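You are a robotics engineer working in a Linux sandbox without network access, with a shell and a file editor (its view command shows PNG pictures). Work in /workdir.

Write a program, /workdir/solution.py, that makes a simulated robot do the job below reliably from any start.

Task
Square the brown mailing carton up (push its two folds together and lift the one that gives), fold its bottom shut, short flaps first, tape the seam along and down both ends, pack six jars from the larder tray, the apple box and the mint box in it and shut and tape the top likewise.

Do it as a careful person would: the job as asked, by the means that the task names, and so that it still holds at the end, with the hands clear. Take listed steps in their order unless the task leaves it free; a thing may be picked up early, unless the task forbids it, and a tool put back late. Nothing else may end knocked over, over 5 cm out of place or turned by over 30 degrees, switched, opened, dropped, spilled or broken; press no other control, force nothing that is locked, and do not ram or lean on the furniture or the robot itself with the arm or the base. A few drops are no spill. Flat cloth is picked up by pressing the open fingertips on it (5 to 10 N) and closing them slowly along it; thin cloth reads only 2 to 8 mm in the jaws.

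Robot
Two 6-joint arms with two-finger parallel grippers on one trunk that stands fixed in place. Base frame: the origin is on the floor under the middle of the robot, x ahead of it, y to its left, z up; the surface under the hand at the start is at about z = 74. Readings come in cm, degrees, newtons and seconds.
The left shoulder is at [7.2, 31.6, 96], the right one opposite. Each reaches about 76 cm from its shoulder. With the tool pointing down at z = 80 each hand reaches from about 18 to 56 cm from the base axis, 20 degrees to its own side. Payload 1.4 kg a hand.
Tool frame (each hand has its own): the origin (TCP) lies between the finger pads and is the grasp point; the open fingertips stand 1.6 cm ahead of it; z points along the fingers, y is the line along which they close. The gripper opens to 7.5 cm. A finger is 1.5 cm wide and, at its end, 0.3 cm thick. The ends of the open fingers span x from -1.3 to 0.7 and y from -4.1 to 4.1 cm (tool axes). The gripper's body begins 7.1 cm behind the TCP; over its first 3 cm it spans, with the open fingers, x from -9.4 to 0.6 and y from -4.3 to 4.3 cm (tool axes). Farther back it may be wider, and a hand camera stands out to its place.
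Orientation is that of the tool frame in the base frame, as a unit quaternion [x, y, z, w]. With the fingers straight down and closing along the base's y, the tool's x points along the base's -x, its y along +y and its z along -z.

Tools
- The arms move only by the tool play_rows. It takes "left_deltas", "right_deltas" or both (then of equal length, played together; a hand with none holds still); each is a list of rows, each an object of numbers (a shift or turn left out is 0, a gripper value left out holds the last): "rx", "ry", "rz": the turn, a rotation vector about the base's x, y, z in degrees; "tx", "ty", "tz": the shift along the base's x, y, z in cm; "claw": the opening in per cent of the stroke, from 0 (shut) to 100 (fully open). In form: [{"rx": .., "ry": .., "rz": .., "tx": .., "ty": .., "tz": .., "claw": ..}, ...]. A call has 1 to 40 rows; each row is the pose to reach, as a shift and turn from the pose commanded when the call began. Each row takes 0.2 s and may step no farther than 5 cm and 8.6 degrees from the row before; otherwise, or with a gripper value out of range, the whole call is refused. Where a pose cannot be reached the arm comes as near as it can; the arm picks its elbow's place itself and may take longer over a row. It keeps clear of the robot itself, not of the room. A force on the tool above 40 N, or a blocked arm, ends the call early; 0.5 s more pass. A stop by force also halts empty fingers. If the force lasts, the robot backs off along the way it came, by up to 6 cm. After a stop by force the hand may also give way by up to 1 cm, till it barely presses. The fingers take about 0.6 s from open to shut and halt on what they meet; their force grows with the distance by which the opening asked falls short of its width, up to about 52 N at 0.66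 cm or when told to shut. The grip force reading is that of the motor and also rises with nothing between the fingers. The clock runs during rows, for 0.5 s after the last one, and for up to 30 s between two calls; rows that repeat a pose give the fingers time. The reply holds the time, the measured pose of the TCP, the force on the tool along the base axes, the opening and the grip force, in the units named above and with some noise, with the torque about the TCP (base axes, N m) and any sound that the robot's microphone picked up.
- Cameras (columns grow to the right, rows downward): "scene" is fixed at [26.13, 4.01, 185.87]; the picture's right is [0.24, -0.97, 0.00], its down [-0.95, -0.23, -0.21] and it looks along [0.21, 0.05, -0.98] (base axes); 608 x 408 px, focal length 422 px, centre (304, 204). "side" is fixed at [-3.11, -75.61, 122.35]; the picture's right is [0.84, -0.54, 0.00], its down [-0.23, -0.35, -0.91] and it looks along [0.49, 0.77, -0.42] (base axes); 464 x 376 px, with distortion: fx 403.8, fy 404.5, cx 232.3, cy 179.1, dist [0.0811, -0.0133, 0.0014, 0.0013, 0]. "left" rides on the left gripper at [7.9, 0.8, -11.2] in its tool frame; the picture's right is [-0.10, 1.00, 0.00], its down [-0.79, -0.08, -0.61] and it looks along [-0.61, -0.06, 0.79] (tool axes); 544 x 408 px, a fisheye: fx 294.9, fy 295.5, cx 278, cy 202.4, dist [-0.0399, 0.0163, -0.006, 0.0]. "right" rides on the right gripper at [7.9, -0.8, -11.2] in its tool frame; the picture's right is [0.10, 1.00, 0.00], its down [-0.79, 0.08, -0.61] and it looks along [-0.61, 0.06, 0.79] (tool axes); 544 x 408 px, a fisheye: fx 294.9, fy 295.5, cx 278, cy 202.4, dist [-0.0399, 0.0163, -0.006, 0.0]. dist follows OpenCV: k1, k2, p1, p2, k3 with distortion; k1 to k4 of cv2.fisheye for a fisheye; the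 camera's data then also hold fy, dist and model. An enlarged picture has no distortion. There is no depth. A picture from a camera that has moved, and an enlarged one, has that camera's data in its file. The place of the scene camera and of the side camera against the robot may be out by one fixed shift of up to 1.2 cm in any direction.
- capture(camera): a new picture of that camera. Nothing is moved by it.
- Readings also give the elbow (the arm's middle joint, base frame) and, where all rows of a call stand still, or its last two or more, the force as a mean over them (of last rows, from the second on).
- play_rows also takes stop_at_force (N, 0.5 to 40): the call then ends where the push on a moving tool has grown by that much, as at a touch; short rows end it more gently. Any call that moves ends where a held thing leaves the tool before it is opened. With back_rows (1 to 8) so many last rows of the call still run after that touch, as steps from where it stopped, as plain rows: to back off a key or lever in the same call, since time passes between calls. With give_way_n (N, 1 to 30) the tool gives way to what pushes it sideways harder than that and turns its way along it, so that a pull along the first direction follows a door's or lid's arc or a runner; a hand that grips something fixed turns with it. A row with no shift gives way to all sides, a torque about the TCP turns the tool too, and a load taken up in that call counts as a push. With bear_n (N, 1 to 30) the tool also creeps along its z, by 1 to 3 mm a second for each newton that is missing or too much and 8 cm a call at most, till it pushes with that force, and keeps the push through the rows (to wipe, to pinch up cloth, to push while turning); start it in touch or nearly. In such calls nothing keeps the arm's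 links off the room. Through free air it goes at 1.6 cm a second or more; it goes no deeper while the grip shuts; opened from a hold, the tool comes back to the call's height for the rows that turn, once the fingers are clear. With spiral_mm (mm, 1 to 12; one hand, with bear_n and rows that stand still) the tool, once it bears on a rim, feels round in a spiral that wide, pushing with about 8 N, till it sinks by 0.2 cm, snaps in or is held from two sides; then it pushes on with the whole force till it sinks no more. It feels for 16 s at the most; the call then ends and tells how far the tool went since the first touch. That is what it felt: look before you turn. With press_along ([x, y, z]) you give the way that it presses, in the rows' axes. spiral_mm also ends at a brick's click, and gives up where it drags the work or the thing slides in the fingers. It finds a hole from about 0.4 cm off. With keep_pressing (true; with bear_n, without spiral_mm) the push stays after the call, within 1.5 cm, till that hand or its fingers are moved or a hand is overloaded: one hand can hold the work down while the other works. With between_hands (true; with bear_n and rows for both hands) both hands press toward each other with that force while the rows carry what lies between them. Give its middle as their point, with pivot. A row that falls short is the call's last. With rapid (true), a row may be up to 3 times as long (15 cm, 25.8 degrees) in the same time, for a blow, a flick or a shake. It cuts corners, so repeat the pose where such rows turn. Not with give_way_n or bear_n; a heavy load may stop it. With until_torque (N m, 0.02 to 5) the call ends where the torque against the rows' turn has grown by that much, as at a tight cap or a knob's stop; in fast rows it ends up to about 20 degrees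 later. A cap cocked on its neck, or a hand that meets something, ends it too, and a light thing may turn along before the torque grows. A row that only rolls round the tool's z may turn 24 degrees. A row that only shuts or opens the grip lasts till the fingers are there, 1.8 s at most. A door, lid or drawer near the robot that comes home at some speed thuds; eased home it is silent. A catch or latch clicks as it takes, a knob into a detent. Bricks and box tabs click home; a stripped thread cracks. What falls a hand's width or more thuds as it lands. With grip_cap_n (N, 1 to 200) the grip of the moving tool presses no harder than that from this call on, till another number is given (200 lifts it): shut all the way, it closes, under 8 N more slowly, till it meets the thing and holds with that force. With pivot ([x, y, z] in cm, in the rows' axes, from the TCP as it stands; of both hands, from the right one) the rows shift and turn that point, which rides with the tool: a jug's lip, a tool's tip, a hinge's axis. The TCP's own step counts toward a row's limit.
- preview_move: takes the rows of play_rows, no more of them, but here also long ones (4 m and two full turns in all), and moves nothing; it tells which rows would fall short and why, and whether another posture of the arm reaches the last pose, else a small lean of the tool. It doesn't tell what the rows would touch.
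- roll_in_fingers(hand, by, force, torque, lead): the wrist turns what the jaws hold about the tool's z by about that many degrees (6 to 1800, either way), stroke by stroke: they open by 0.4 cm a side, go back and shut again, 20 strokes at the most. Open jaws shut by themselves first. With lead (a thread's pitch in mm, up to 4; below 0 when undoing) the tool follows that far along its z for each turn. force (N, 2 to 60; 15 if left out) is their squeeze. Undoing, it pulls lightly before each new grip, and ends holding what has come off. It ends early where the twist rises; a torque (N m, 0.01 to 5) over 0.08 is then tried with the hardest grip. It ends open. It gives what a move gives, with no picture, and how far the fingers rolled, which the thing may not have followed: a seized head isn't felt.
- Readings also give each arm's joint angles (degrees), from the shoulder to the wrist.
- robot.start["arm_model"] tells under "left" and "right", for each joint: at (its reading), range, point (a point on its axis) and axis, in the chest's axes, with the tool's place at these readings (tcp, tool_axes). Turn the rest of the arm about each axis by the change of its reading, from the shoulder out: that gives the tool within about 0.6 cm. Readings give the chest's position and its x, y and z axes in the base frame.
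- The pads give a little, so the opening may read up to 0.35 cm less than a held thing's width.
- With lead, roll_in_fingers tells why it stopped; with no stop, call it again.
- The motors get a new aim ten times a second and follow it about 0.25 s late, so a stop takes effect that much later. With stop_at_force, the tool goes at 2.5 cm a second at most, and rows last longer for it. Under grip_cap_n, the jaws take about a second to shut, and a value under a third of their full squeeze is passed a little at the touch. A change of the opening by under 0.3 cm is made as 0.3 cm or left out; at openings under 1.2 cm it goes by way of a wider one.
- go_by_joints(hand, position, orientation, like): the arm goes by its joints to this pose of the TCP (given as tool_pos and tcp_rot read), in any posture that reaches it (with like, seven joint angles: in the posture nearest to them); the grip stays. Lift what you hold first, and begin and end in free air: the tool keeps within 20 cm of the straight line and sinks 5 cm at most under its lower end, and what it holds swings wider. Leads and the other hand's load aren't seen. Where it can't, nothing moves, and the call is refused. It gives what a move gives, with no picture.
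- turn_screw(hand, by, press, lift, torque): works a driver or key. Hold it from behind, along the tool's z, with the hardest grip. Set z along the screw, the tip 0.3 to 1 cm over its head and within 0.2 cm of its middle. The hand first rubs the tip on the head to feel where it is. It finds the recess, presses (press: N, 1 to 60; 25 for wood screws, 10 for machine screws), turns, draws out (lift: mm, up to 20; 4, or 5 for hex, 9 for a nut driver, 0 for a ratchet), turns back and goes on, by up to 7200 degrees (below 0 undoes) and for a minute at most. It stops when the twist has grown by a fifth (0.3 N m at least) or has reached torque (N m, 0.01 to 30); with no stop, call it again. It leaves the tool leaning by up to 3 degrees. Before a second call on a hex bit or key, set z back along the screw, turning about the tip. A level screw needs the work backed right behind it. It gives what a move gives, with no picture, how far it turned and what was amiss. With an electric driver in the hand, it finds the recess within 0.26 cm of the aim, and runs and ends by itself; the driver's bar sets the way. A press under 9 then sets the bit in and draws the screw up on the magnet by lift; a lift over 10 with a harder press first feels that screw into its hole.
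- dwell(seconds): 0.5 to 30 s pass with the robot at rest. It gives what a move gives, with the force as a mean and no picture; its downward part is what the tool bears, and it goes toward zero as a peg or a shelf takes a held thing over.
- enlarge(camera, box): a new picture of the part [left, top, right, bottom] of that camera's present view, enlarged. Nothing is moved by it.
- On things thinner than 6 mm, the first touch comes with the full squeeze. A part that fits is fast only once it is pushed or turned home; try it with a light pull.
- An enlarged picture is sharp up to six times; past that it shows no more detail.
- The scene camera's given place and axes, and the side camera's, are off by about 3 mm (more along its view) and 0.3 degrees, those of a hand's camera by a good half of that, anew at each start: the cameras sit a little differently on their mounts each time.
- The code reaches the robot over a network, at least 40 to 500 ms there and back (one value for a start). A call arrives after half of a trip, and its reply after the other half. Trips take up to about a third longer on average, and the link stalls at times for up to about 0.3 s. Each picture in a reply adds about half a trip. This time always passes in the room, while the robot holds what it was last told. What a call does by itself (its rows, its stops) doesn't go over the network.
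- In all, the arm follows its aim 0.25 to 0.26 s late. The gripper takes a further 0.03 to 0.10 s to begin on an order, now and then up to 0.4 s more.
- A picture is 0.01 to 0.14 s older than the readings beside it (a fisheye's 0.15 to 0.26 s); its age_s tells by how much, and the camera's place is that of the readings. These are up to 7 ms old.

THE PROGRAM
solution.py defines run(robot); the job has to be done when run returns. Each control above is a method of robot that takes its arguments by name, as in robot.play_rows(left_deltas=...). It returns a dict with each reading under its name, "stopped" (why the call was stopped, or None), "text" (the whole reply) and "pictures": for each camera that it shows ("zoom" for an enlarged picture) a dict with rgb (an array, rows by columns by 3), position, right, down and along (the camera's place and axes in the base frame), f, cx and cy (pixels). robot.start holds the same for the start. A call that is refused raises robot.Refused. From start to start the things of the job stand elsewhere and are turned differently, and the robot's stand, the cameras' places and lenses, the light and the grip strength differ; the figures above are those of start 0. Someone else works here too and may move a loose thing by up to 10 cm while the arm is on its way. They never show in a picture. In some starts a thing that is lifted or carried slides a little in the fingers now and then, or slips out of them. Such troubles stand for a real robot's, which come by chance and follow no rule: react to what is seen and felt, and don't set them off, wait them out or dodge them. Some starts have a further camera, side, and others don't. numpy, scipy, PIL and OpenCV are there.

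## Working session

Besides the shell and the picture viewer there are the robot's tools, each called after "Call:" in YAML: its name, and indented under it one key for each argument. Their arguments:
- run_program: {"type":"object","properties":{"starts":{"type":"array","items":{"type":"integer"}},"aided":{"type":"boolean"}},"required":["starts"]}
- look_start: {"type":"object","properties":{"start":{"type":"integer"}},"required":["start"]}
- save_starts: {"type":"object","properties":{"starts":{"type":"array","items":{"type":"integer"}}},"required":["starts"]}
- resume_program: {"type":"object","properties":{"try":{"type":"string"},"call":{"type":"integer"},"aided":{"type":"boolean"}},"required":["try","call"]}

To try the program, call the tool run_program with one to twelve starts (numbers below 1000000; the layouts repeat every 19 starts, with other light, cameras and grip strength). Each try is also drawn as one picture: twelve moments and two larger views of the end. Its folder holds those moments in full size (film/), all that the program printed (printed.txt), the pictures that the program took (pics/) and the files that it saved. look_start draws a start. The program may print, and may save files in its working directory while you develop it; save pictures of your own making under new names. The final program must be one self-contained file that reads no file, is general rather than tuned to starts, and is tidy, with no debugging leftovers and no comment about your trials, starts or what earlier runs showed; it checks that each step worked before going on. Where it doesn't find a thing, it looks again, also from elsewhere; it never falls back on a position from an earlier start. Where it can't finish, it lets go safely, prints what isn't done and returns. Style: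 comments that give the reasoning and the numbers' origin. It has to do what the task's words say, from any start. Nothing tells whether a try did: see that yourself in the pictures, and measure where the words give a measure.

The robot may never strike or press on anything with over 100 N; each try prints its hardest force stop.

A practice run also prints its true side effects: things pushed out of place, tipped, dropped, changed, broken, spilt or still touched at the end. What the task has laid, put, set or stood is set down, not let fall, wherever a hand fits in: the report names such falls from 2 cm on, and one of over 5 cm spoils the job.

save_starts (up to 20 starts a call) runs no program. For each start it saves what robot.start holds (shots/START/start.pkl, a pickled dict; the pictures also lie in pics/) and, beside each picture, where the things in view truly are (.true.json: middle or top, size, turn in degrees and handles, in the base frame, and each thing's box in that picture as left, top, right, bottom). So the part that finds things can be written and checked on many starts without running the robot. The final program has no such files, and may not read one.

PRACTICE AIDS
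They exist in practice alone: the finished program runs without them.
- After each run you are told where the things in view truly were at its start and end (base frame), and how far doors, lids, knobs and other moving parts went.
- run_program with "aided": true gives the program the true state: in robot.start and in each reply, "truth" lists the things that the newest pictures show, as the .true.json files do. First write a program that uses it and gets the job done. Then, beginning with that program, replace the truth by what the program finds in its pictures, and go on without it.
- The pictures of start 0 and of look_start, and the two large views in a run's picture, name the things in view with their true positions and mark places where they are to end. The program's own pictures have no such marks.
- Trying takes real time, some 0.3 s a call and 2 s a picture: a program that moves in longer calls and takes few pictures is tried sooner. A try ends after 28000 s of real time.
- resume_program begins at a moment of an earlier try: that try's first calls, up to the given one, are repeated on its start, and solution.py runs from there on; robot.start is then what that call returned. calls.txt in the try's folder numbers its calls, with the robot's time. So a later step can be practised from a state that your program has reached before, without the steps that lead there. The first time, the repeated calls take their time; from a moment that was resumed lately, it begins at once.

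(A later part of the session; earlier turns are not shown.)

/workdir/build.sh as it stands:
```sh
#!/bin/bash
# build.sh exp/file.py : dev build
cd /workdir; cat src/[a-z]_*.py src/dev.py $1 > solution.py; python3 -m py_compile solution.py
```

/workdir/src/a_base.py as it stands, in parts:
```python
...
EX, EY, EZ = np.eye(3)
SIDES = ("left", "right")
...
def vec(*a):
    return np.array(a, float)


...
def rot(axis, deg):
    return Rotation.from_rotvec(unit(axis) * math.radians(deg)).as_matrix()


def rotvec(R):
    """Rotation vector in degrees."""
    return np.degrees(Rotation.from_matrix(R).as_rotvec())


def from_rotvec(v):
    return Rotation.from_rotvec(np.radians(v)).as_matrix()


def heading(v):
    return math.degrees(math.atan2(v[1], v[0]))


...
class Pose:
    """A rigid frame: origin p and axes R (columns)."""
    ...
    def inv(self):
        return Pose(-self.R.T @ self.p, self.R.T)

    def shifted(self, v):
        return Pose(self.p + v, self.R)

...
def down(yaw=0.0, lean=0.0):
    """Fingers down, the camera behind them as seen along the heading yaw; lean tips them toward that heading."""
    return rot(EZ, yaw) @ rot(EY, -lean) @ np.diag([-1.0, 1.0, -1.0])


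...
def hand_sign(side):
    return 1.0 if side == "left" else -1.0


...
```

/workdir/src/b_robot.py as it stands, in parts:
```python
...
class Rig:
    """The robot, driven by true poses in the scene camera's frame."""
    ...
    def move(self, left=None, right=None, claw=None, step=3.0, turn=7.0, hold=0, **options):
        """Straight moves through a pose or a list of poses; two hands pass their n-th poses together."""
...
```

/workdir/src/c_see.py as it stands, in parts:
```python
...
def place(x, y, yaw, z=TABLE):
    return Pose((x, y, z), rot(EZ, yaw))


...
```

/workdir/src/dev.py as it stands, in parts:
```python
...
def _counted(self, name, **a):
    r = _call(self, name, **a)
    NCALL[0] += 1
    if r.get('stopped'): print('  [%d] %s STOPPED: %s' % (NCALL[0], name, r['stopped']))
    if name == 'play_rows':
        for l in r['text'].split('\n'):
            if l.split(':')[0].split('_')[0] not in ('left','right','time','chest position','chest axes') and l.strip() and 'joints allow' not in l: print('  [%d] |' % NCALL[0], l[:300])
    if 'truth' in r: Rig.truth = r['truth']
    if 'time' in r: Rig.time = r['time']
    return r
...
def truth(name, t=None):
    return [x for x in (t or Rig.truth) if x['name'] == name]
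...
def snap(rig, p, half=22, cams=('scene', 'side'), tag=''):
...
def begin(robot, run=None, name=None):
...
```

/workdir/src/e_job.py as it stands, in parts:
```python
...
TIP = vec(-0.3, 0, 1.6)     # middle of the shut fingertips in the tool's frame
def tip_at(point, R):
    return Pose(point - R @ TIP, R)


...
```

Call:
resume_program:
  try: "006_start2"
  call: 34
  aided: true

```text
start 2: the program ran to its end; ended at 186 s after 68 calls; force stops 4, the hardest at 44 N; side effects: pc carton back is still touched; picture: runs/007_start2/film.png
truly, at the start (base frame, cm): brown mailing carton middle [42.4, 0.3, 74.2], turned -110.0 degrees; jar middle [57.4, 30.7, 77.7], turned -90.0 degrees; brown mailing carton inside top [38.4, 1.7, 81.8], turned -110.0 degrees; jar middle [57.4, 22.3, 77.7], turned -81.0 degrees; jar middle [49.5, 30.7, 77.7], turned -81.0 degrees; jar middle [49.5, 22.3, 77.7], turned -99.0 degrees; jar middle [41.6, 30.7, 77.7], turned -99.0 degrees; jar middle [41.6, 22.3, 77.7], turned -90.0 degrees; apple box middle [43.8, -51.8, 77.6], turned -102.0 degrees; mint box middle [56.1, -49.3, 77.6], turned -58.0 degrees; brown mailing carton back bottom flap middle [29.1, -10.8, 75.1], turned to 0.0 degrees (shut 90.0, open 0.0); brown mailing carton back wall middle [37.1, -13.8, 75.1], turned to 178.0 degrees (shut 90.0, open 0.0); brown mailing carton right bottom flap middle [28.2, -14.2, 74.4], turned to -0.0 degrees (shut 90.0, open 0.0); brown mailing carton right wall middle [35.9, -17.1, 74.4], turned to 2.0 degrees (shut 90.0, open 0.0); brown mailing carton back top flap middle [45.2, -16.8, 75.1], turned to 0.0 degrees (shut 90.0, open 0.0); brown mailing carton right top flap middle [43.6, -19.9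, 74.4], turned to -0.0 degrees (shut 90.0, open 0.0)
truly, at the end (base frame, cm): brown mailing carton middle [40.8, -3.9, 74.5], turned -103.0 degrees; jar middle [57.4, 30.7, 77.7], turned -90.0 degrees; brown mailing carton inside top [36.7, -3.2, 82.1], turned -103.0 degrees; jar middle [57.4, 22.3, 77.7], turned -81.0 degrees; jar middle [49.5, 30.7, 77.7], turned -81.0 degrees; jar middle [49.8, 23.0, 77.7], turned -101.0 degrees; jar middle [41.6, 30.7, 77.7], turned -99.0 degrees; jar middle [41.6, 22.3, 77.7], turned -90.0 degrees; apple box middle [43.8, -51.8, 77.6], turned -102.0 degrees; mint box middle [56.1, -49.3, 77.6], turned -58.0 degrees; brown mailing carton right wall middle [36.7, -22.0, 74.2], turned to 2.0 degrees (shut 90.0, open 0.0); brown mailing carton right bottom flap middle [28.7, -20.1, 74.2], turned to 0.0 degrees (shut 90.0, open 0.0); brown mailing carton back wall middle [37.5, -18.5, 75.0], turned to 178.0 degrees (shut 90.0, open 0.0); brown mailing carton back bottom flap middle [29.1, -16.6, 75.0], turned to 0.1 degrees (shut 90.0, open 0.0); brown mailing carton right top flap middle [44.8, -23.8, 74.3], turned to 0.3 degrees (shut 90.0, open 0.0); brown mailing carton left wall middle [41.6, -0.5, 75.2], turned to 2.0 degrees (shut 90.0, open 0.0)
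truly, parts that move: brown mailing carton back bottom flap turns from 90 (shut) to 0 (open) degrees: 0 at the start, 0 to 0.1 on the way, 0.1 at the end; brown mailing carton back wall turns from 90 (shut) to 0 (open) degrees: 178 at the start, 178 to 178 on the way, 178 at the end; brown mailing carton right bottom flap turns from 90 (shut) to 0 (open) degrees: -0 at the start, -0.1 to -0 on the way, 0 at the end; brown mailing carton right wall turns from 90 (shut) to 0 (open) degrees: 2 at the start, 2 to 2 on the way, 2 at the end; brown mailing carton back top flap turns from 90 (shut) to 0 (open) degrees: 0 at the start, 0 to 0.1 on the way, 0.1 at the end; brown mailing carton right top flap turns from 90 (shut) to 0 (open) degrees: -0 at the start, -0 to 0.3 on the way, 0.3 at the end; brown mailing carton front top flap turns from 90 (shut) to 0 (open) degrees: 0 at the start, 0 to 0 on the way, 0 at the end; brown mailing carton left wall turns from 90 (shut) to 0 (open) degrees: 2 at the start, 2 to 2 on the way, 2 at the end
0.  0. -1.] [178.0, 2.0, 2.0]
  [80] | stops so far: 4, the hardest at 44 N
l tip [-2.59  9.45  1.35] lean -37 F [1. 1. 1.] r tip [  1.11 -12.45   5.18] lean 39 F [0. 1. 0.] [2.0, 178.0, 2.0]
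  [82] | stops so far: 4, the hardest at 44 N
l tip [-2.59  9.45  1.35] lean -37 F [ 1. -0. -1.] r tip [  1.02 -12.5    6.71] lean 39 F [ 1. -0. -1.] [2.0, 178.0, 2.0]
[84] T : C [40.9, -3.7, 74.2] yaw -103 tilt 0; backB=0; backW=178; leftB=0; leftW=2; rightB=0; rightW=2
  [85] | stops so far: 4, the hardest at 44 N
trial 35 0.2 40 0.9
  [86] | stops so far: 4, the hardest at 44 N
  [87] | stops so far: 4, the hardest at 44 N
l tip [-0.25 18.24  0.03] lean -36 F [ 1.  0. -1.] r tip [  0.3  -17.81   1.38] lean 42 F [ 0. -0.  0.] [2.0, 178.0, 2.0]
  [89] | stops so far: 4, the hardest at 44 N
l tip [-1.   15.46  0.44] lean -40 F [ 0. -0. -0.] r tip [  0.16 -16.58   2.01] lean 45 F [-1.  1. -0.] [2.0, 178.0, 2.0]
  [91] | stops so far: 4, the hardest at 44 N
l tip [-1.88 12.62  0.97] lean -43 F [ 0.  0. -0.] r tip [ -0.06 -15.32   2.85] lean 48 F [-1. -1. -0.] [2.0, 178.0, 2.0]
  [93] | stops so far: 4, the hardest at 44 N
l tip [-2.89  9.96  1.51] lean -47 F [ 2.  1. -0.] r tip [ -0.43 -14.11   3.64] lean 51 F [ 0. -1. -1.] [2.0, 178.0, 2.0]
  [95] | stops so far: 4, the hardest at 44 N
l tip [-2.89  9.97  1.49] lean -47 F [ 1.  0. -0.] r tip [ -0.4  -14.06   4.27] lean 51 F [ 0. -1. -2.] [2.0, 2.0, 178.0]
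  [97] | stops so far: 4, the hardest at 44 N
l tip [-2.89  9.96  1.49] lean -47 F [ 0.  1. -1.] r tip [ -0.41 -14.06   5.17] lean 51 F [ 0. -1. -0.] [2.0, 2.0, 178.0]
  [99] | stops so far: 4, the hardest at 44 N
l tip [-2.89  9.96  1.5 ] lean -47 F [0. 1. 0.] r tip [ -0.48 -14.05   6.69] lean 51 F [ 0. -0. -0.] [2.0, 178.0, 2.0]
[101] T : C [40.8, -3.9, 74.2] yaw -103 tilt 0; backB=0; backW=178; leftB=0; leftW=2; rightB=0; rightW=2
  [102] | stops so far: 4, the hardest at 44 N
J 1 K Nm/rad 161.07353537113048 corr 0.8392553645657951 range -1.8500006026691906 0.808674099096379
J 2 K Nm/rad 39.87720835709983 corr 0.6952863348257917 range -0.9970639643345436 1.1358167729258284
J 3 K Nm/rad -9.056258979751865 corr 0.16012234419275606 range -0.292527823536858 1.1184780716208707
J 4 K Nm/rad 0.9005102089329406 corr 0.17995337877816617 range -4.943532625123035 3.5073655393258925
J 5 K Nm/rad 6.65299221367553 corr 0.94143501256892 range -4.3157236529897745 9.532008193901845
J 6 K Nm/rad 1.3048094537278585 corr 0.6847139817731194 range -3.3505328386675473 3.6637182052256563
```

```bash
cd /workdir; d=$(ls -d runs/* | tail -1); cat $d/printed.txt | cut -c1-200
```

```text
trial 32 0.15 32 0.7
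l tip [-0.08 18.75  0.18] lean -32 F [-1.  0. -0.] r tip [ -0.01 -18.8    0.68] lean 32 F [-1.  0.  0.] [2.0, 2.0, 178.0]
l tip [-0.2  17.88  0.05] lean -31 F [-1. 11.  6.] r tip [ -0.05 -18.63   0.66] lean 31 F [ -1. -10.   3.] [2.0, 2.0, 178.0]
l tip [-0.36 17.13 -0.05] lean -29 F [-1. 22. 13.] r tip [ -0.13 -18.74   0.51] lean 29 F [  1. -17.   3.] [2.0, 2.0, 178.0]
  [42] play_rows STOPPED: stopped in row 8 (left hand): the force on the tool passed its limit at 42 N (the readings are from after the stop); the commanded pose is now the measured one
  [42] | stops so far: 1, the hardest at 42 N
  [42] | stopped in row 8 (left hand): the force on the tool passed its limit at 42 N (the readings are from after the stop); the commanded pose is now the measured one
l tip [-0.21 17.68 -0.16] lean -25 F [-1.  6.  7.] r tip [ -0.06 -19.07   0.4 ] lean 27 F [ 1. -4.  7.] [2.0, 2.0, 178.0]
  [44] play_rows STOPPED: stopped in row 18 (left hand): the force on the tool passed its limit at 44 N (the readings are from after the stop); the commanded pose is now the measured one
  [44] | stops so far: 2, the hardest at 44 N
  [44] | stopped in row 18 (left hand): the force on the tool passed its limit at 44 N (the readings are from after the stop); the commanded pose is now the measured one
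l tip [-0.38 17.3  -0.2 ] lean -25 F [0. 4. 7.] r tip [ -0.13 -19.47   0.41] lean 25 F [ 1. -4.  4.] [2.0, 2.0, 178.0]
  [46] play_rows STOPPED: stopped in row 18 (left hand): the force on the tool passed its limit at 44 N (the readings are from after the stop); the commanded pose is now the measured one
  [46] | stops so far: 3, the hardest at 44 N
  [46] | stopped in row 18 (left hand): the force on the tool passed its limit at 44 N (the readings are from after the stop); the commanded pose is now the measured one
l tip [-0.74 16.48 -0.16] lean -27 F [1. 3. 5.] r tip [ -0.73 -20.42   0.87] lean 22 F [-1. -3.  1.] [2.0, 2.0, 178.0]
  [48] play_rows STOPPED: stopped in row 20 (left hand): the force on the tool passed its limit at 43 N (the readings are from after the stop); the commanded pose is now the measured one
  [48] | stops so far: 4, the hardest at 44 N
  [48] | stopped in row 20 (left hand): the force on the tool passed its limit at 43 N (the readings are from after the stop); the commanded pose is now the measured one
l tip [-0.92 15.84 -0.16] lean -28 F [1. 1. 4.] r tip [ -0.8  -20.06   2.24] lean 23 F [-1.  0.  0.] [2.0, 2.0, 178.0]
[50] T : C [41.6, -2.1, 74.2] yaw -106 tilt 0; backB=0; backW=178; leftB=0; leftW=2; rightB=-0; rightW=2
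  [51] | stops so far: 4, the hardest at 44 N
trial 32 0.15 12 0.5
  [52] | stops so far: 4, the hardest at 44 N
  [53] | stops so far: 4, the hardest at 44 N
l tip [-0.37 18.24 -0.06] lean -33 F [ 2.  0. -0.] r tip [  0.21 -18.16   1.04] lean 14 F [-2. -6. 16.] [2.0, 178.0, 2.0]
  [55] | stops so far: 4, the hardest at 44 N
l tip [-0.99 15.42  0.29] lean -36 F [ 1.  1. -1.] r tip [  1.15 -15.55   1.78] lean 19 F [-0.  0.  1.] [2.0, 178.0, 2.0]
  [57] | stops so far: 4, the hardest at 44 N
l tip [-1.86 12.54  0.8 ] lean -40 F [ 2.  1. -2.] r tip [  1.94 -13.1    2.93] lean 24 F [-0. -1.  1.] [178.0, 2.0, 2.0]
  [59] | stops so far: 4, the hardest at 44 N
l tip [-2.84  9.78  1.45] lean -44 F [ 1.  1. -1.] r tip [  2.53 -10.69   4.24] lean 29 F [ 1. -0.  1.] [178.0, 2.0, 2.0]
  [61] | stops so far: 4, the hardest at 44 N
l tip [-2.83  9.78  1.45] lean -44 F [0. 0. 1.] r tip [  2.44 -10.68   4.75] lean 30 F [ 1.  0. -0.] [178.0, 2.0, 2.0]
  [63] | stops so far: 4, the hardest at 44 N
l tip [-2.83  9.77  1.44] lean -44 F [1. 1. 0.] r tip [  2.4  -10.73   5.67] lean 30 F [-0.  0. -2.] [2.0, 178.0, 2.0]
  [65] | stops so far: 4, the hardest at 44 N
l tip [-2.84  9.77  1.44] lean -44 F [0. 1. 0.] r tip [  2.26 -10.83   7.16] lean 30 F [-0.  0. -1.] [2.0, 178.0, 2.0]
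[67] T : C [41.1, -3.5, 74.2] yaw -104 tilt 0; backB=0; backW=178; frontB=0; leftB=0; leftW=2; rightW=2
  [68] | stops so far: 4, the hardest at 44 N
trial 25 0.15 25 0.3
  [69] | stops so far: 4, the hardest at 44 N
  [70] | stops so far: 4, the hardest at 44 N
l tip [-0.3  18.19  0.03] lean -26 F [2. 0. 0.] r tip [  0.46 -17.36   1.17] lean 29 F [-1. -4.  9.] [2.0, 178.0, 2.0]
  [72] | stops so far: 4, the hardest at 44 N
l tip [-0.95 15.25  0.32] lean -30 F [ 1.  1. -1.] r tip [  0.7  -16.03   1.55] lean 31 F [ 1. -1. -1.] [2.0, 178.0, 2.0]
  [74] | stops so far: 4, the hardest at 44 N
l tip [-1.61 12.28  0.82] lean -34 F [-1. -0.  0.] r tip [  1.11 -14.19   2.64] lean 36 F [-0. -1.  1.] [2.0, 178.0, 2.0]
  [76] | stops so far: 4, the hardest at 44 N
l tip [-2.58  9.45  1.34] lean -37 F [ 1.  0. -0.] r tip [  1.18 -12.47   3.64] lean 39 F [-2. -1.  0.] [178.0, 2.0, 2.0]
  [78] | stops so far: 4, the hardest at 44 N
l tip [-2.59  9.45  1.34] lean -37 F [ 1. -1. -0.] r tip [  1.18 -12.47   4.26] lean 39 F [ 0.  0. -1.] [178.0, 2.0, 2.0]
  [80] | stops so far: 4, the hardest at 44 N
l tip [-2.59  9.45  1.35] lean -37 F [1. 1. 1.] r tip [  1.11 -12.45   5.18] lean 39 F [0. 1. 0.] [2.0, 178.0, 2.0]
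  [82] | stops so far: 4, the hardest at 44 N
l tip [-2.59  9.45  1.35] lean -37 F [ 1. -0. -1.] r tip [  1.02 -12.5    6.71] lean 39 F [ 1. -0. -1.] [2.0, 178.0, 2.0]
[84] T : C [40.9, -3.7, 74.2] yaw -103 tilt 0; backB=0; backW=178; leftB=0; leftW=2; rightB=0; rightW=2
  [85] | stops so far: 4, the hardest at 44 N
trial 35 0.2 40 0.9
  [86] | stops so far: 4, the hardest at 44 N
  [87] | stops so far: 4, the hardest at 44 N
l tip [-0.25 18.24  0.03] lean -36 F [ 1.  0. -1.] r tip [  0.3  -17.81   1.38] lean 42 F [ 0. -0.  0.] [2.0, 178.0, 2.0]
  [89] | stops so far: 4, the hardest at 44 N
l tip [-1.   15.46  0.44] lean -40 F [ 0. -0. -0.] r tip [  0.16 -16.58   2.01] lean 45 F [-1.  1. -0.] [2.0, 178.0, 2.0]
  [91] | stops so far: 4, the hardest at 44 N
l tip [-1.88 12.62  0.97] lean -43 F [ 0.  0. -0.] r tip [ -0.06 -15.32   2.85] lean 48 F [-1. -1. -0.] [2.0, 178.0, 2.0]
  [93] | stops so far: 4, the hardest at 44 N
l tip [-2.89  9.96  1.51] lean -47 F [ 2.  1. -0.] r tip [ -0.43 -14.11   3.64] lean 51 F [ 0. -1. -1.] [2.0, 178.0, 2.0]
  [95] | stops so far: 4, the hardest at 44 N
l tip [-2.89  9.97  1.49] lean -47 F [ 1.  0. -0.] r tip [ -0.4  -14.06   4.27] lean 51 F [ 0. -1. -2.] [2.0, 2.0, 178.0]
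  [97] | stops so far: 4, the hardest at 44 N
l tip [-2.89  9.96  1.49] lean -47 F [ 0.  1. -1.] r tip [ -0.41 -14.06   5.17] lean 51 F [ 0. -1. -0.] [2.0, 2.0, 178.0]
  [99] | stops so far: 4, the hardest at 44 N
l tip [-2.89  9.96  1.5 ] lean -47 F [0. 1. 0.] r tip [ -0.48 -14.05   6.69] lean 51 F [ 0. -0. -0.] [2.0, 178.0, 2.0]
[101] T : C [40.8, -3.9, 74.2] yaw -103 tilt 0; backB=0; backW=178; leftB=0; leftW=2; rightB=0; rightW=2
  [102] | stops so far: 4, the hardest at 44 N
J 1 K Nm/rad 161.07353537113048 corr 0.8392553645657951 range -1.8500006026691906 0.808674099096379
J 2 K Nm/rad 39.87720835709983 corr 0.6952863348257917 range -0.9970639643345436 1.1358167729258284
J 3 K Nm/rad -9.056258979751865 corr 0.16012234419275606 range -0.292527823536858 1.1184780716208707
J 4 K Nm/rad 0.9005102089329406 corr 0.17995337877816617 range -4.943532625123035 3.5073655393258925
J 5 K Nm/rad 6.65299221367553 corr 0.94143501256892 range -4.3157236529897745 9.532008193901845
J 6 K Nm/rad 1.3048094537278585 corr 0.6847139817731194 range -3.3505328386675473 3.6637182052256563
```

```bash
cd /workdir; python3 - <<'E'
s=open('src/dev.py').read()
s=s.replace("and 'joints allow' not in l:","and 'joints allow' not in l and not l.startswith('stop'):").replace("r['stopped']))","r['stopped'][:90]))")
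s+='''
def tframe():
    t = truth('brown mailing carton inside')[0]
    return place(t['top'][0], t['top'][1], t['yaw'] + 90) @ Pose((4.2, -7.5, 0))
def theta():
    w = [x['now'] if 'back' not in x['name'] else 180 - x['now'] for x in Rig.truth if 'wall' in x['name']]
    return round(w[0], 1) if w else None
'''
open('src/dev.py','w').write(s)
E
cat > exp/e6.py <<'E'
def run(robot):
    job=begin(robot,'006_start2','a'); rig=job.rig
    off=job.flat.p-tframe().p
    h=18.5
    def hands(F,kind,ll,lz,rl,rz,gap):
        if kind=='x':
            RL,RR=down(90,ll),down(-90,rl); c=vec(0.65,0,1.6)
            return F@Pose(vec(0,h+gap,lz)-RL@c,RL),F@Pose(vec(0,-h-gap,rz)-RR@c,RR)
        return F@tip_at(vec(0,h+0.3+gap,lz),rot(EX,-ll)@down(0,0)),F@tip_at(vec(0,-h-0.3-gap,rz),rot(EX,rl)@down(0,0))
    for kind,ll,lz,rl,rz in (('y',20,0.3,20,0.3),('y',40,0.3,40,0.7),('x',0,0.25,0,0.25)):
        F=tframe().shifted(off); print('trial',kind,ll,lz,rl,rz,F.p,heading(F.R[:,0]))
        L,R=hands(F,kind,ll,lz,rl,rz,1.0)
        if kind=='x': F=F@Pose((0,-0.0,0))
        rig.move(left=L.shifted(9*EZ),right=R.shifted(9*EZ),claw=0 if kind=='y' else 50)
        rig.move(left=L,right=R,step=1.5)
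        G=dict(zip(SIDES,hands(F,kind,ll,lz,rl,rz,0))); rig.move(**G,step=0.4)
        C={s:G[s] for s in SIDES}; y=F.R[:,1]
        for d,up in ((0.5,0),(1.0,0),(1.6,0),(2.2,0),(2.2,0.5),(2.7,1.0),(3.2,1.0)):
            for it in range(2):
                for s,a in rig.arms.items():
                    want=G[s].shifted(EZ*up*(s=='right')); e=want.p-a.at.p; e-=y*(e@y)
                    p=C[s].p+0.8*e; p+=y*((want.p-p)@y-hand_sign(s)*d)
                    C[s]=Pose(p,from_rotvec(0.8*rotvec(want.R@a.at.R.T))@C[s].R)
                st=rig.move(**C,step=0.3,turn=2)
                if st: break
            o=[]
            for s,a in rig.arms.items():
                t=F.inv()@a.at; o.append('%s tip %s lean %.0f F %s'%(s[0],t(TIP).round(1),math.degrees(math.asin(t.R[1,2])),(F.R.T@a.force).round(0)))
            print(d,up,*o,theta())
            if st or theta()>3: break
        snap(rig,F(0,0,5),cams=('side',))
        if theta()>3: break
        rig.move(**G,step=0.6); rig.move(left=L,right=R); rig.move(left=L.shifted(9*EZ),right=R.shifted(9*EZ))
E
./build.sh exp/e6.py
```

```text
(no output)
```

Call:
resume_program:
  try: "006_start2"
  call: 34
  aided: true

```text
start 2: the program ran to its end; ended at 149 s after 63 calls; force stops 0; side effects: none; picture: runs/008_start2/film.png
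truly, at the start (base frame, cm): brown mailing carton middle [42.4, 0.3, 74.2], turned -110.0 degrees; jar middle [57.4, 30.7, 77.7], turned -90.0 degrees; brown mailing carton inside top [38.4, 1.7, 81.8], turned -110.0 degrees; jar middle [57.4, 22.3, 77.7], turned -81.0 degrees; jar middle [49.5, 30.7, 77.7], turned -81.0 degrees; jar middle [49.5, 22.3, 77.7], turned -99.0 degrees; jar middle [41.6, 30.7, 77.7], turned -99.0 degrees; jar middle [41.6, 22.3, 77.7], turned -90.0 degrees; apple box middle [43.8, -51.8, 77.6], turned -102.0 degrees; mint box middle [56.1, -49.3, 77.6], turned -58.0 degrees; brown mailing carton back bottom flap middle [29.1, -10.8, 75.1], turned to 0.0 degrees (shut 90.0, open 0.0); brown mailing carton back wall middle [37.1, -13.8, 75.1], turned to 178.0 degrees (shut 90.0, open 0.0); brown mailing carton right bottom flap middle [28.2, -14.2, 74.4], turned to -0.0 degrees (shut 90.0, open 0.0); brown mailing carton right wall middle [35.9, -17.1, 74.4], turned to 2.0 degrees (shut 90.0, open 0.0); brown mailing carton back top flap middle [45.2, -16.8, 75.1], turned to 0.0 degrees (shut 90.0, open 0.0); brown mailing carton right top flap middle [43.6, -19.9, 74.4], turned to -0.0 degrees (shut 90.0, open 0.0)
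truly, at the end (base frame, cm): brown mailing carton middle [42.7, 0.6, 74.2], turned -110.0 degrees; jar middle [49.3, 24.1, 76.8], turned -3.0 degrees; brown mailing carton inside top [38.7, 2.0, 81.8], turned -110.0 degrees; jar middle [57.4, 22.3, 77.7], turned -81.0 degrees; jar middle [49.5, 30.7, 77.7], turned -81.0 degrees; jar middle [41.6, 30.7, 77.7], turned -99.0 degrees; jar middle [41.6, 22.3, 77.7], turned -90.0 degrees; apple box middle [43.8, -51.8, 77.6], turned -102.0 degrees; mint box middle [56.1, -49.3, 77.6], turned -58.0 degrees; jar middle [57.4, 30.7, 77.7], turned -90.0 degrees; brown mailing carton left wall middle [43.9, 3.9, 74.8], turned to 2.0 degrees (shut 90.0, open 0.0); brown mailing carton right wall middle [36.4, -16.8, 74.4], turned to 2.0 degrees (shut 90.0, open 0.0); brown mailing carton left bottom flap middle [36.1, 6.7, 74.8], turned to 0.0 degrees (shut 90.0, open 0.0); brown mailing carton back wall middle [37.6, -13.5, 75.1], turned to 178.0 degrees (shut 90.0, open 0.0); brown mailing carton right bottom flap middle [28.7, -14.0, 74.4], turned to -0.0 degrees (shut 90.0, open 0.0); brown mailing carton left top flap middle [51.7, 1.1, 74.8], turned to -0.0 degrees (shut 90.0, open 0.0)
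truly, parts that move: brown mailing carton back bottom flap turns from 90 (shut) to 0 (open) degrees: 0 at the start, 0 to 0 on the way, 0 at the end; brown mailing carton back wall turns from 90 (shut) to 0 (open) degrees: 178 at the start, 177.9 to 178 on the way, 178 at the end; brown mailing carton right bottom flap turns from 90 (shut) to 0 (open) degrees: -0 at the start, -0 to -0 on the way, -0 at the end; brown mailing carton right wall turns from 90 (shut) to 0 (open) degrees: 2 at the start, 2 to 2.1 on the way, 2 at the end; brown mailing carton back top flap turns from 90 (shut) to 0 (open) degrees: 0 at the start, 0 to 0 on the way, 0 at the end; brown mailing carton right top flap turns from 90 (shut) to 0 (open) degrees: -0 at the start, -0 to -0 on the way, -0 at the end; brown mailing carton left wall turns from 90 (shut) to 0 (open) degrees: 2 at the start, 2 to 2.1 on the way, 2 at the end; brown mailing carton left bottom flap turns from 90 (shut) to 0 (open) degrees: 0 at the start, 0 to 0 on the way, 0 at the end
2.0
1.6 0 l tip [ 0.1 18.5  0.2] lean -19 F [6. 5. 0.] r tip [ -0.1 -18.3   0.2] lean 19 F [ 0. -4.  3.] 2.0
2.2 0 l tip [ 0.  18.4  0.2] lean -19 F [-4.  5.  1.] r tip [ -0.1 -18.3   0.2] lean 19 F [ 1. -7.  6.] 2.0
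2.2 0.5 l tip [ 0.  18.5  0.3] lean -20 F [1. 6. 1.] r tip [  0.1 -18.2   0.7] lean 21 F [-0. -6. -1.] 2.0
2.7 1.0 l tip [-0.  18.4  0.1] lean -20 F [ 3.  8. -1.] r tip [ -0.1 -18.1   1.2] lean 19 F [ 1. -7. -1.] 2.0
3.2 1.0 l tip [ 0.  18.4  0.2] lean -19 F [-2.  9. -0.] r tip [  0.  -18.1   1.2] lean 19 F [-1. -9. -0.] 2.0
[52] T : C [42.6, 0.6, 74.5] yaw -110 tilt 1; backW=178; leftB=0; leftW=2; rightB=-0; rightT=-0; rightW=2
trial y 40 0.3 40 0.7 [40.62 -6.31 74.  ] -19.999999999999996
0.5 0 l tip [-0.1 18.   0.1] lean -40 F [-1.  5. 14.] r tip [  0.  -18.7   0.6] lean 39 F [ 0. -1. -1.] 2.0
1.0 0 l tip [-0.1 17.9  0.1] lean -39 F [ 2.  9. 14.] r tip [ -0.  -18.6   0.5] lean 39 F [-1. -5.  1.] 2.0
1.6 0 l tip [-0.1 17.8  0.2] lean -40 F [ 2. 11. 16.] r tip [ -0.1 -18.5   0.5] lean 39 F [-1. -8.  0.] 2.0
2.2 0 l tip [-0.1 17.7  0.1] lean -39 F [ 2. 14. 16.] r tip [ -0.1 -18.4   0.5] lean 39 F [  1. -15.   6.] 2.0
2.2 0.5 l tip [-0.  17.7  0.2] lean -40 F [-3. 12. 14.] r tip [  0.1 -18.5   1.2] lean 40 F [  0. -11.  -1.] 2.0
2.7 1.0 l tip [-0.1 17.6  0.2] lean -40 F [-2. 14. 14.] r tip [  0.1 -18.4   1.4] lean 39 F [  1. -15.  -0.] 2.0
3.2 1.0 l tip [-0.1 17.5  0.2] lean -39 F [-0. 19. 16.] r tip [  0.  -18.3   1.4] lean 39 F [  1. -19.   0.] 2.1
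[73] T : C [42.6, 0.4, 74.4] yaw -110 tilt 1; backW=178; leftB=0; leftT=-0; leftW=2; rightB=-0; rightW=2
trial x 0 0.25 0 0.25 [40.62 -6.31 74.  ] -19.999999999999996
0.5 0 l tip [ 0.1 19.3  0.3] lean 1 F [ 2.  0. -1.] r tip [ -0.1 -19.4   0.2] lean -0 F [-2. -3.  1.] 2.0
1.0 0 l tip [ 0.1 19.2  0.2] lean 1 F [3. 3. 1.] r tip [ -0.1 -19.2   0.2] lean -1 F [ 0. -3.  2.] 2.0
1.6 0 l tip [-0.  19.2  0.2] lean 1 F [-0.  4.  0.] r tip [ -0.1 -19.2   0.2] lean -1 F [-1. -5.  4.] 2.0
2.2 0 l tip [-0.1 19.1  0.2] lean 1 F [-4.  7.  2.] r tip [ -0.1 -19.2   0.1] lean -1 F [-0. -8. 10.] 2.0
2.2 0.5 l tip [ 0.1 19.1  0.2] lean 0 F [-2.  6.  0.] r tip [  0.  -19.1   0.6] lean -0 F [ 0. -7. -3.] 2.0
2.7 1.0 l tip [-0.  19.1  0.2] lean 1 F [3. 7. 1.] r tip [ -0.  -19.1   1.2] lean -0 F [ 1. -6. -1.] 2.0
3.2 1.0 l tip [ 0.  18.9  0.3] lean 0 F [-2. 10. -1.] r tip [ -0.1 -19.1   1.2] lean -1 F [ 0. -8.  0.] 2.1
[94] T : C [42.6, 0.6, 74.5] yaw -110 tilt 1; backW=178; leftB=0; leftT=-0; leftW=2; rightB=-0; rightW=2
```

```bash
cd /workdir; python3 - <<'E'
s=open('exp/e6.py').read()
s=s.replace("(('y',20,0.3,20,0.3),('y',40,0.3,40,0.7),('x',0,0.25,0,0.25))","(('y',20,0.25,20,0.3),('y',28,0.3,35,0.8),('x',0,0.25,0,0.25))")
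s=s.replace("((0.5,0),(1.0,0),(1.6,0),(2.2,0),(2.2,0.5),(2.7,1.0),(3.2,1.0))","((1.0,0),(2.5,0.5),(4,1.0),(5.5,1.0),(7,1.0),(8.5,1),(10,1))")
s=s.replace("if st or theta()>3: break","if st or theta()>3 or abs(rig.right.force@y)>29: break")
open('exp/e6.py','w').write(s)
E
./build.sh exp/e6.py
```

```text
(no output)
```

Call:
resume_program:
  try: "006_start2"
  call: 34
  aided: true

```text
start 2: the program ran to its end; ended at 134 s after 46 calls; force stops 2, the hardest at 43 N; side effects: pc carton left is still touched; pc carton back is still touched; picture: runs/009_start2/film.png
truly, at the start (base frame, cm): brown mailing carton middle [42.4, 0.3, 74.2], turned -110.0 degrees; jar middle [57.4, 30.7, 77.7], turned -90.0 degrees; brown mailing carton inside top [38.4, 1.7, 81.8], turned -110.0 degrees; jar middle [57.4, 22.3, 77.7], turned -81.0 degrees; jar middle [49.5, 30.7, 77.7], turned -81.0 degrees; jar middle [49.5, 22.3, 77.7], turned -99.0 degrees; jar middle [41.6, 30.7, 77.7], turned -99.0 degrees; jar middle [41.6, 22.3, 77.7], turned -90.0 degrees; apple box middle [43.8, -51.8, 77.6], turned -102.0 degrees; mint box middle [56.1, -49.3, 77.6], turned -58.0 degrees; brown mailing carton back bottom flap middle [29.1, -10.8, 75.1], turned to 0.0 degrees (shut 90.0, open 0.0); brown mailing carton back wall middle [37.1, -13.8, 75.1], turned to 178.0 degrees (shut 90.0, open 0.0); brown mailing carton right bottom flap middle [28.2, -14.2, 74.4], turned to -0.0 degrees (shut 90.0, open 0.0); brown mailing carton right wall middle [35.9, -17.1, 74.4], turned to 2.0 degrees (shut 90.0, open 0.0); brown mailing carton back top flap middle [45.2, -16.8, 75.1], turned to 0.0 degrees (shut 90.0, open 0.0); brown mailing carton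 right top flap middle [43.6, -19.9, 74.4], turned to -0.0 degrees (shut 90.0, open 0.0)
truly, at the end (base frame, cm): brown mailing carton middle [42.8, 0.7, 74.2], turned -111.0 degrees; jar middle [57.4, 30.7, 77.7], turned -90.0 degrees; brown mailing carton inside top [38.9, 2.2, 81.8], turned -111.0 degrees; jar middle [57.4, 22.3, 77.7], turned -81.0 degrees; jar middle [49.5, 30.7, 77.7], turned -81.0 degrees; jar middle [49.5, 22.3, 77.7], turned -99.0 degrees; jar middle [41.6, 30.7, 77.7], turned -99.0 degrees; jar middle [41.6, 22.3, 77.7], turned -90.0 degrees; apple box middle [43.8, -51.8, 77.6], turned -102.0 degrees; mint box middle [56.1, -49.3, 77.6], turned -58.0 degrees; brown mailing carton left wall middle [44.1, 4.0, 75.0], turned to 3.5 degrees (shut 90.0, open 0.0); brown mailing carton right wall middle [36.0, -16.6, 74.6], turned to 3.5 degrees (shut 90.0, open 0.0); brown mailing carton left top flap middle [51.7, 1.0, 75.0], turned to 0.0 degrees (shut 90.0, open 0.0); brown mailing carton right top flap middle [43.7, -19.5, 74.6], turned to 0.1 degrees (shut 90.0, open 0.0); brown mailing carton left bottom flap middle [36.4, 7.0, 75.0], turned to 0.0 degrees (shut 90.0, open 0.0); brown mailing carton back wall middle [37.3, -13.3, 75.5], turned to 176.6 degrees (shut 90.0, open 0.0)
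truly, parts that move: brown mailing carton back bottom flap turns from 90 (shut) to 0 (open) degrees: 0 at the start, 0 to 0 on the way, 0 at the end; brown mailing carton back wall turns from 90 (shut) to 0 (open) degrees: 178 at the start, 176.6 to 178 on the way, 176.6 at the end; brown mailing carton right bottom flap turns from 90 (shut) to 0 (open) degrees: -0 at the start, -0 to -0 on the way, 0 at the end; brown mailing carton right wall turns from 90 (shut) to 0 (open) degrees: 2 at the start, 2 to 3.5 on the way, 3.5 at the end; brown mailing carton back top flap turns from 90 (shut) to 0 (open) degrees: 0 at the start, 0 to 0 on the way, 0 at the end; brown mailing carton right top flap turns from 90 (shut) to 0 (open) degrees: -0 at the start, -0 to 0.1 on the way, 0.1 at the end; brown mailing carton left wall turns from 90 (shut) to 0 (open) degrees: 2 at the start, 2 to 3.5 on the way, 3.5 at the end; brown mailing carton left bottom flap turns from 90 (shut) to 0 (open) degrees: 0 at the start, 0 to 0 on the way, 0 at the end
on the tool passed its limit at 43 N (the readings
10 1 l tip [-0.1 18.3 -0.2] lean -15 F [1. 2. 2.] r tip [ -0.2 -18.8   0.3] lean 13 F [ 1. -2.  0.] 2.0
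[51] T : C [42.4, 0.2, 74.2] yaw -111 tilt 0; backW=178; leftB=0; leftW=2; rightB=-0; rightT=-0; rightW=2
trial y 28 0.3 35 0.8 [40.57 -6.33 74.  ] -21.0
1.0 0 l tip [ 0.1 18.4  0.5] lean -27 F [ 3. 10. 12.] r tip [ -0.1 -18.    0.8] lean 34 F [  3. -22.  25.] 2.0
  [60] play_rows STOPPED: stopped in row 3 (right hand): the force on the tool passed its limit at 43 N (the reading
2.5 0.5 l tip [-0.  18.7  0.5] lean -26 F [-1.  2.  4.] r tip [ -0.2 -18.1   0.8] lean 33 F [-1. -3.  4.] 2.0
[61] T : C [42.9, 0.7, 74.5] yaw -111 tilt 2; backW=178; leftB=0; leftT=0; leftW=2; rightB=0; rightW=2
trial x 0 0.25 0 0.25 [40.77 -6.03 74.  ] -21.0
1.0 0 l tip [ 0.1 19.1  0.2] lean 1 F [-0.  2. -0.] r tip [ -0.1 -19.3   0.1] lean -1 F [ 0. -5.  5.] 2.0
  [70] LIMIT right room -1.0 at row 5/6 [ 34.9  -21.61  76.51] [  7.  19. 140.  17.  87. 119.]
  [71] LIMIT right room -0.3 at row 0/2 [ 34.97 -21.64  76.7 ] [  6.  18. 141.  16.  86. 118.]
2.5 0.5 l tip [ 0.  19.   0.1] lean 2 F [2. 8. 2.] r tip [ -0.2 -19.2   0.5] lean -1 F [ 2. -7. -3.] 2.0
  [72] LIMIT right room -1.7 at row 5/6 [ 35.76 -20.34  77.47] [  8.  18. 139.  16.  84. 120.]
  [73] LIMIT right room -0.9 at row 0/2 [ 35.9  -20.39  77.65] [  7.  17. 140.  16.  82. 119.]
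4 1.0 l tip [-0.  18.7  0. ] lean 2 F [-3. 12.  4.] r tip [ -0.1 -19.1   0.9] lean -1 F [ -1. -12.  -1.] 2.1
  [74] LIMIT right room -2.6 at row 5/6 [ 36.65 -19.07  78.09] [  8.  17. 139.  14.  80. 121.]
  [75] LIMIT right room -1.7 at row 0/2 [ 36.84 -19.15  78.26] [  7.  17. 140.  13.  79. 120.]
5.5 1.0 l tip [-0.  18.5  0.1] lean 1 F [-2. 17.  6.] r tip [ -0.3 -19.    0.9] lean -2 F [  1. -16.  -1.] 2.2
  [76] LIMIT right room -3.1 at row 5/6 [ 37.75 -17.89  78.75] [  8.  18. 139.  11.  77. 121.]
  [77] LIMIT right room -2.5 at row 0/2 [ 37.88 -17.94  78.95] [  7.  17. 139.  10.  76. 121.]
7 1.0 l tip [-0.1 18.3 -0. ] lean 2 F [-3. 23. 11.] r tip [ -0.3 -18.9   0.7] lean -2 F [  2. -20.  -1.] 2.3
  [78] LIMIT right room -4.2 at row 5/6 [ 38.75 -16.67  79.55] [  9.  18. 139.   8.  74. 122.]
  [79] LIMIT right room -3.9 at row 0/2 [ 38.85 -16.7   79.77] [  8.  17. 139.   8.  72. 122.]
8.5 1 l tip [-0.1 18.1 -0. ] lean 2 F [-1. 26. 12.] r tip [ -0.1 -18.8   0.8] lean -2 F [  1. -26.   1.] 3.5
[80] T : C [42.8, 0.7, 74.2] yaw -111 tilt 0; backW=177; leftB=0; leftT=0; leftW=4; rightT=0; rightW=4
```

```bash
cd /workdir && ls && wc -l src/* exp/*
```

```text
__pycache__
build.sh
exp
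fit.py
fit2.py
last.sh
m0.png
m12.png
m16.png
m4.png
m8.png
mont.py
off.py
pics
reg.py
reg12.pkl
reg18.pkl
reg2.py
reg6.pkl
runs
shots
solution.py
src
start0
v.png
v2.png
  205 src/a_base.py
  157 src/b_robot.py
  116 src/c_see.py
  112 src/d_calib.py
   98 src/dev.py
   28 src/e_job.py
   31 exp/e1.py
   27 exp/e2.py
    7 exp/e3.py
   24 exp/e4.py
   30 exp/e5.py
   33 exp/e6.py
  868 total
```

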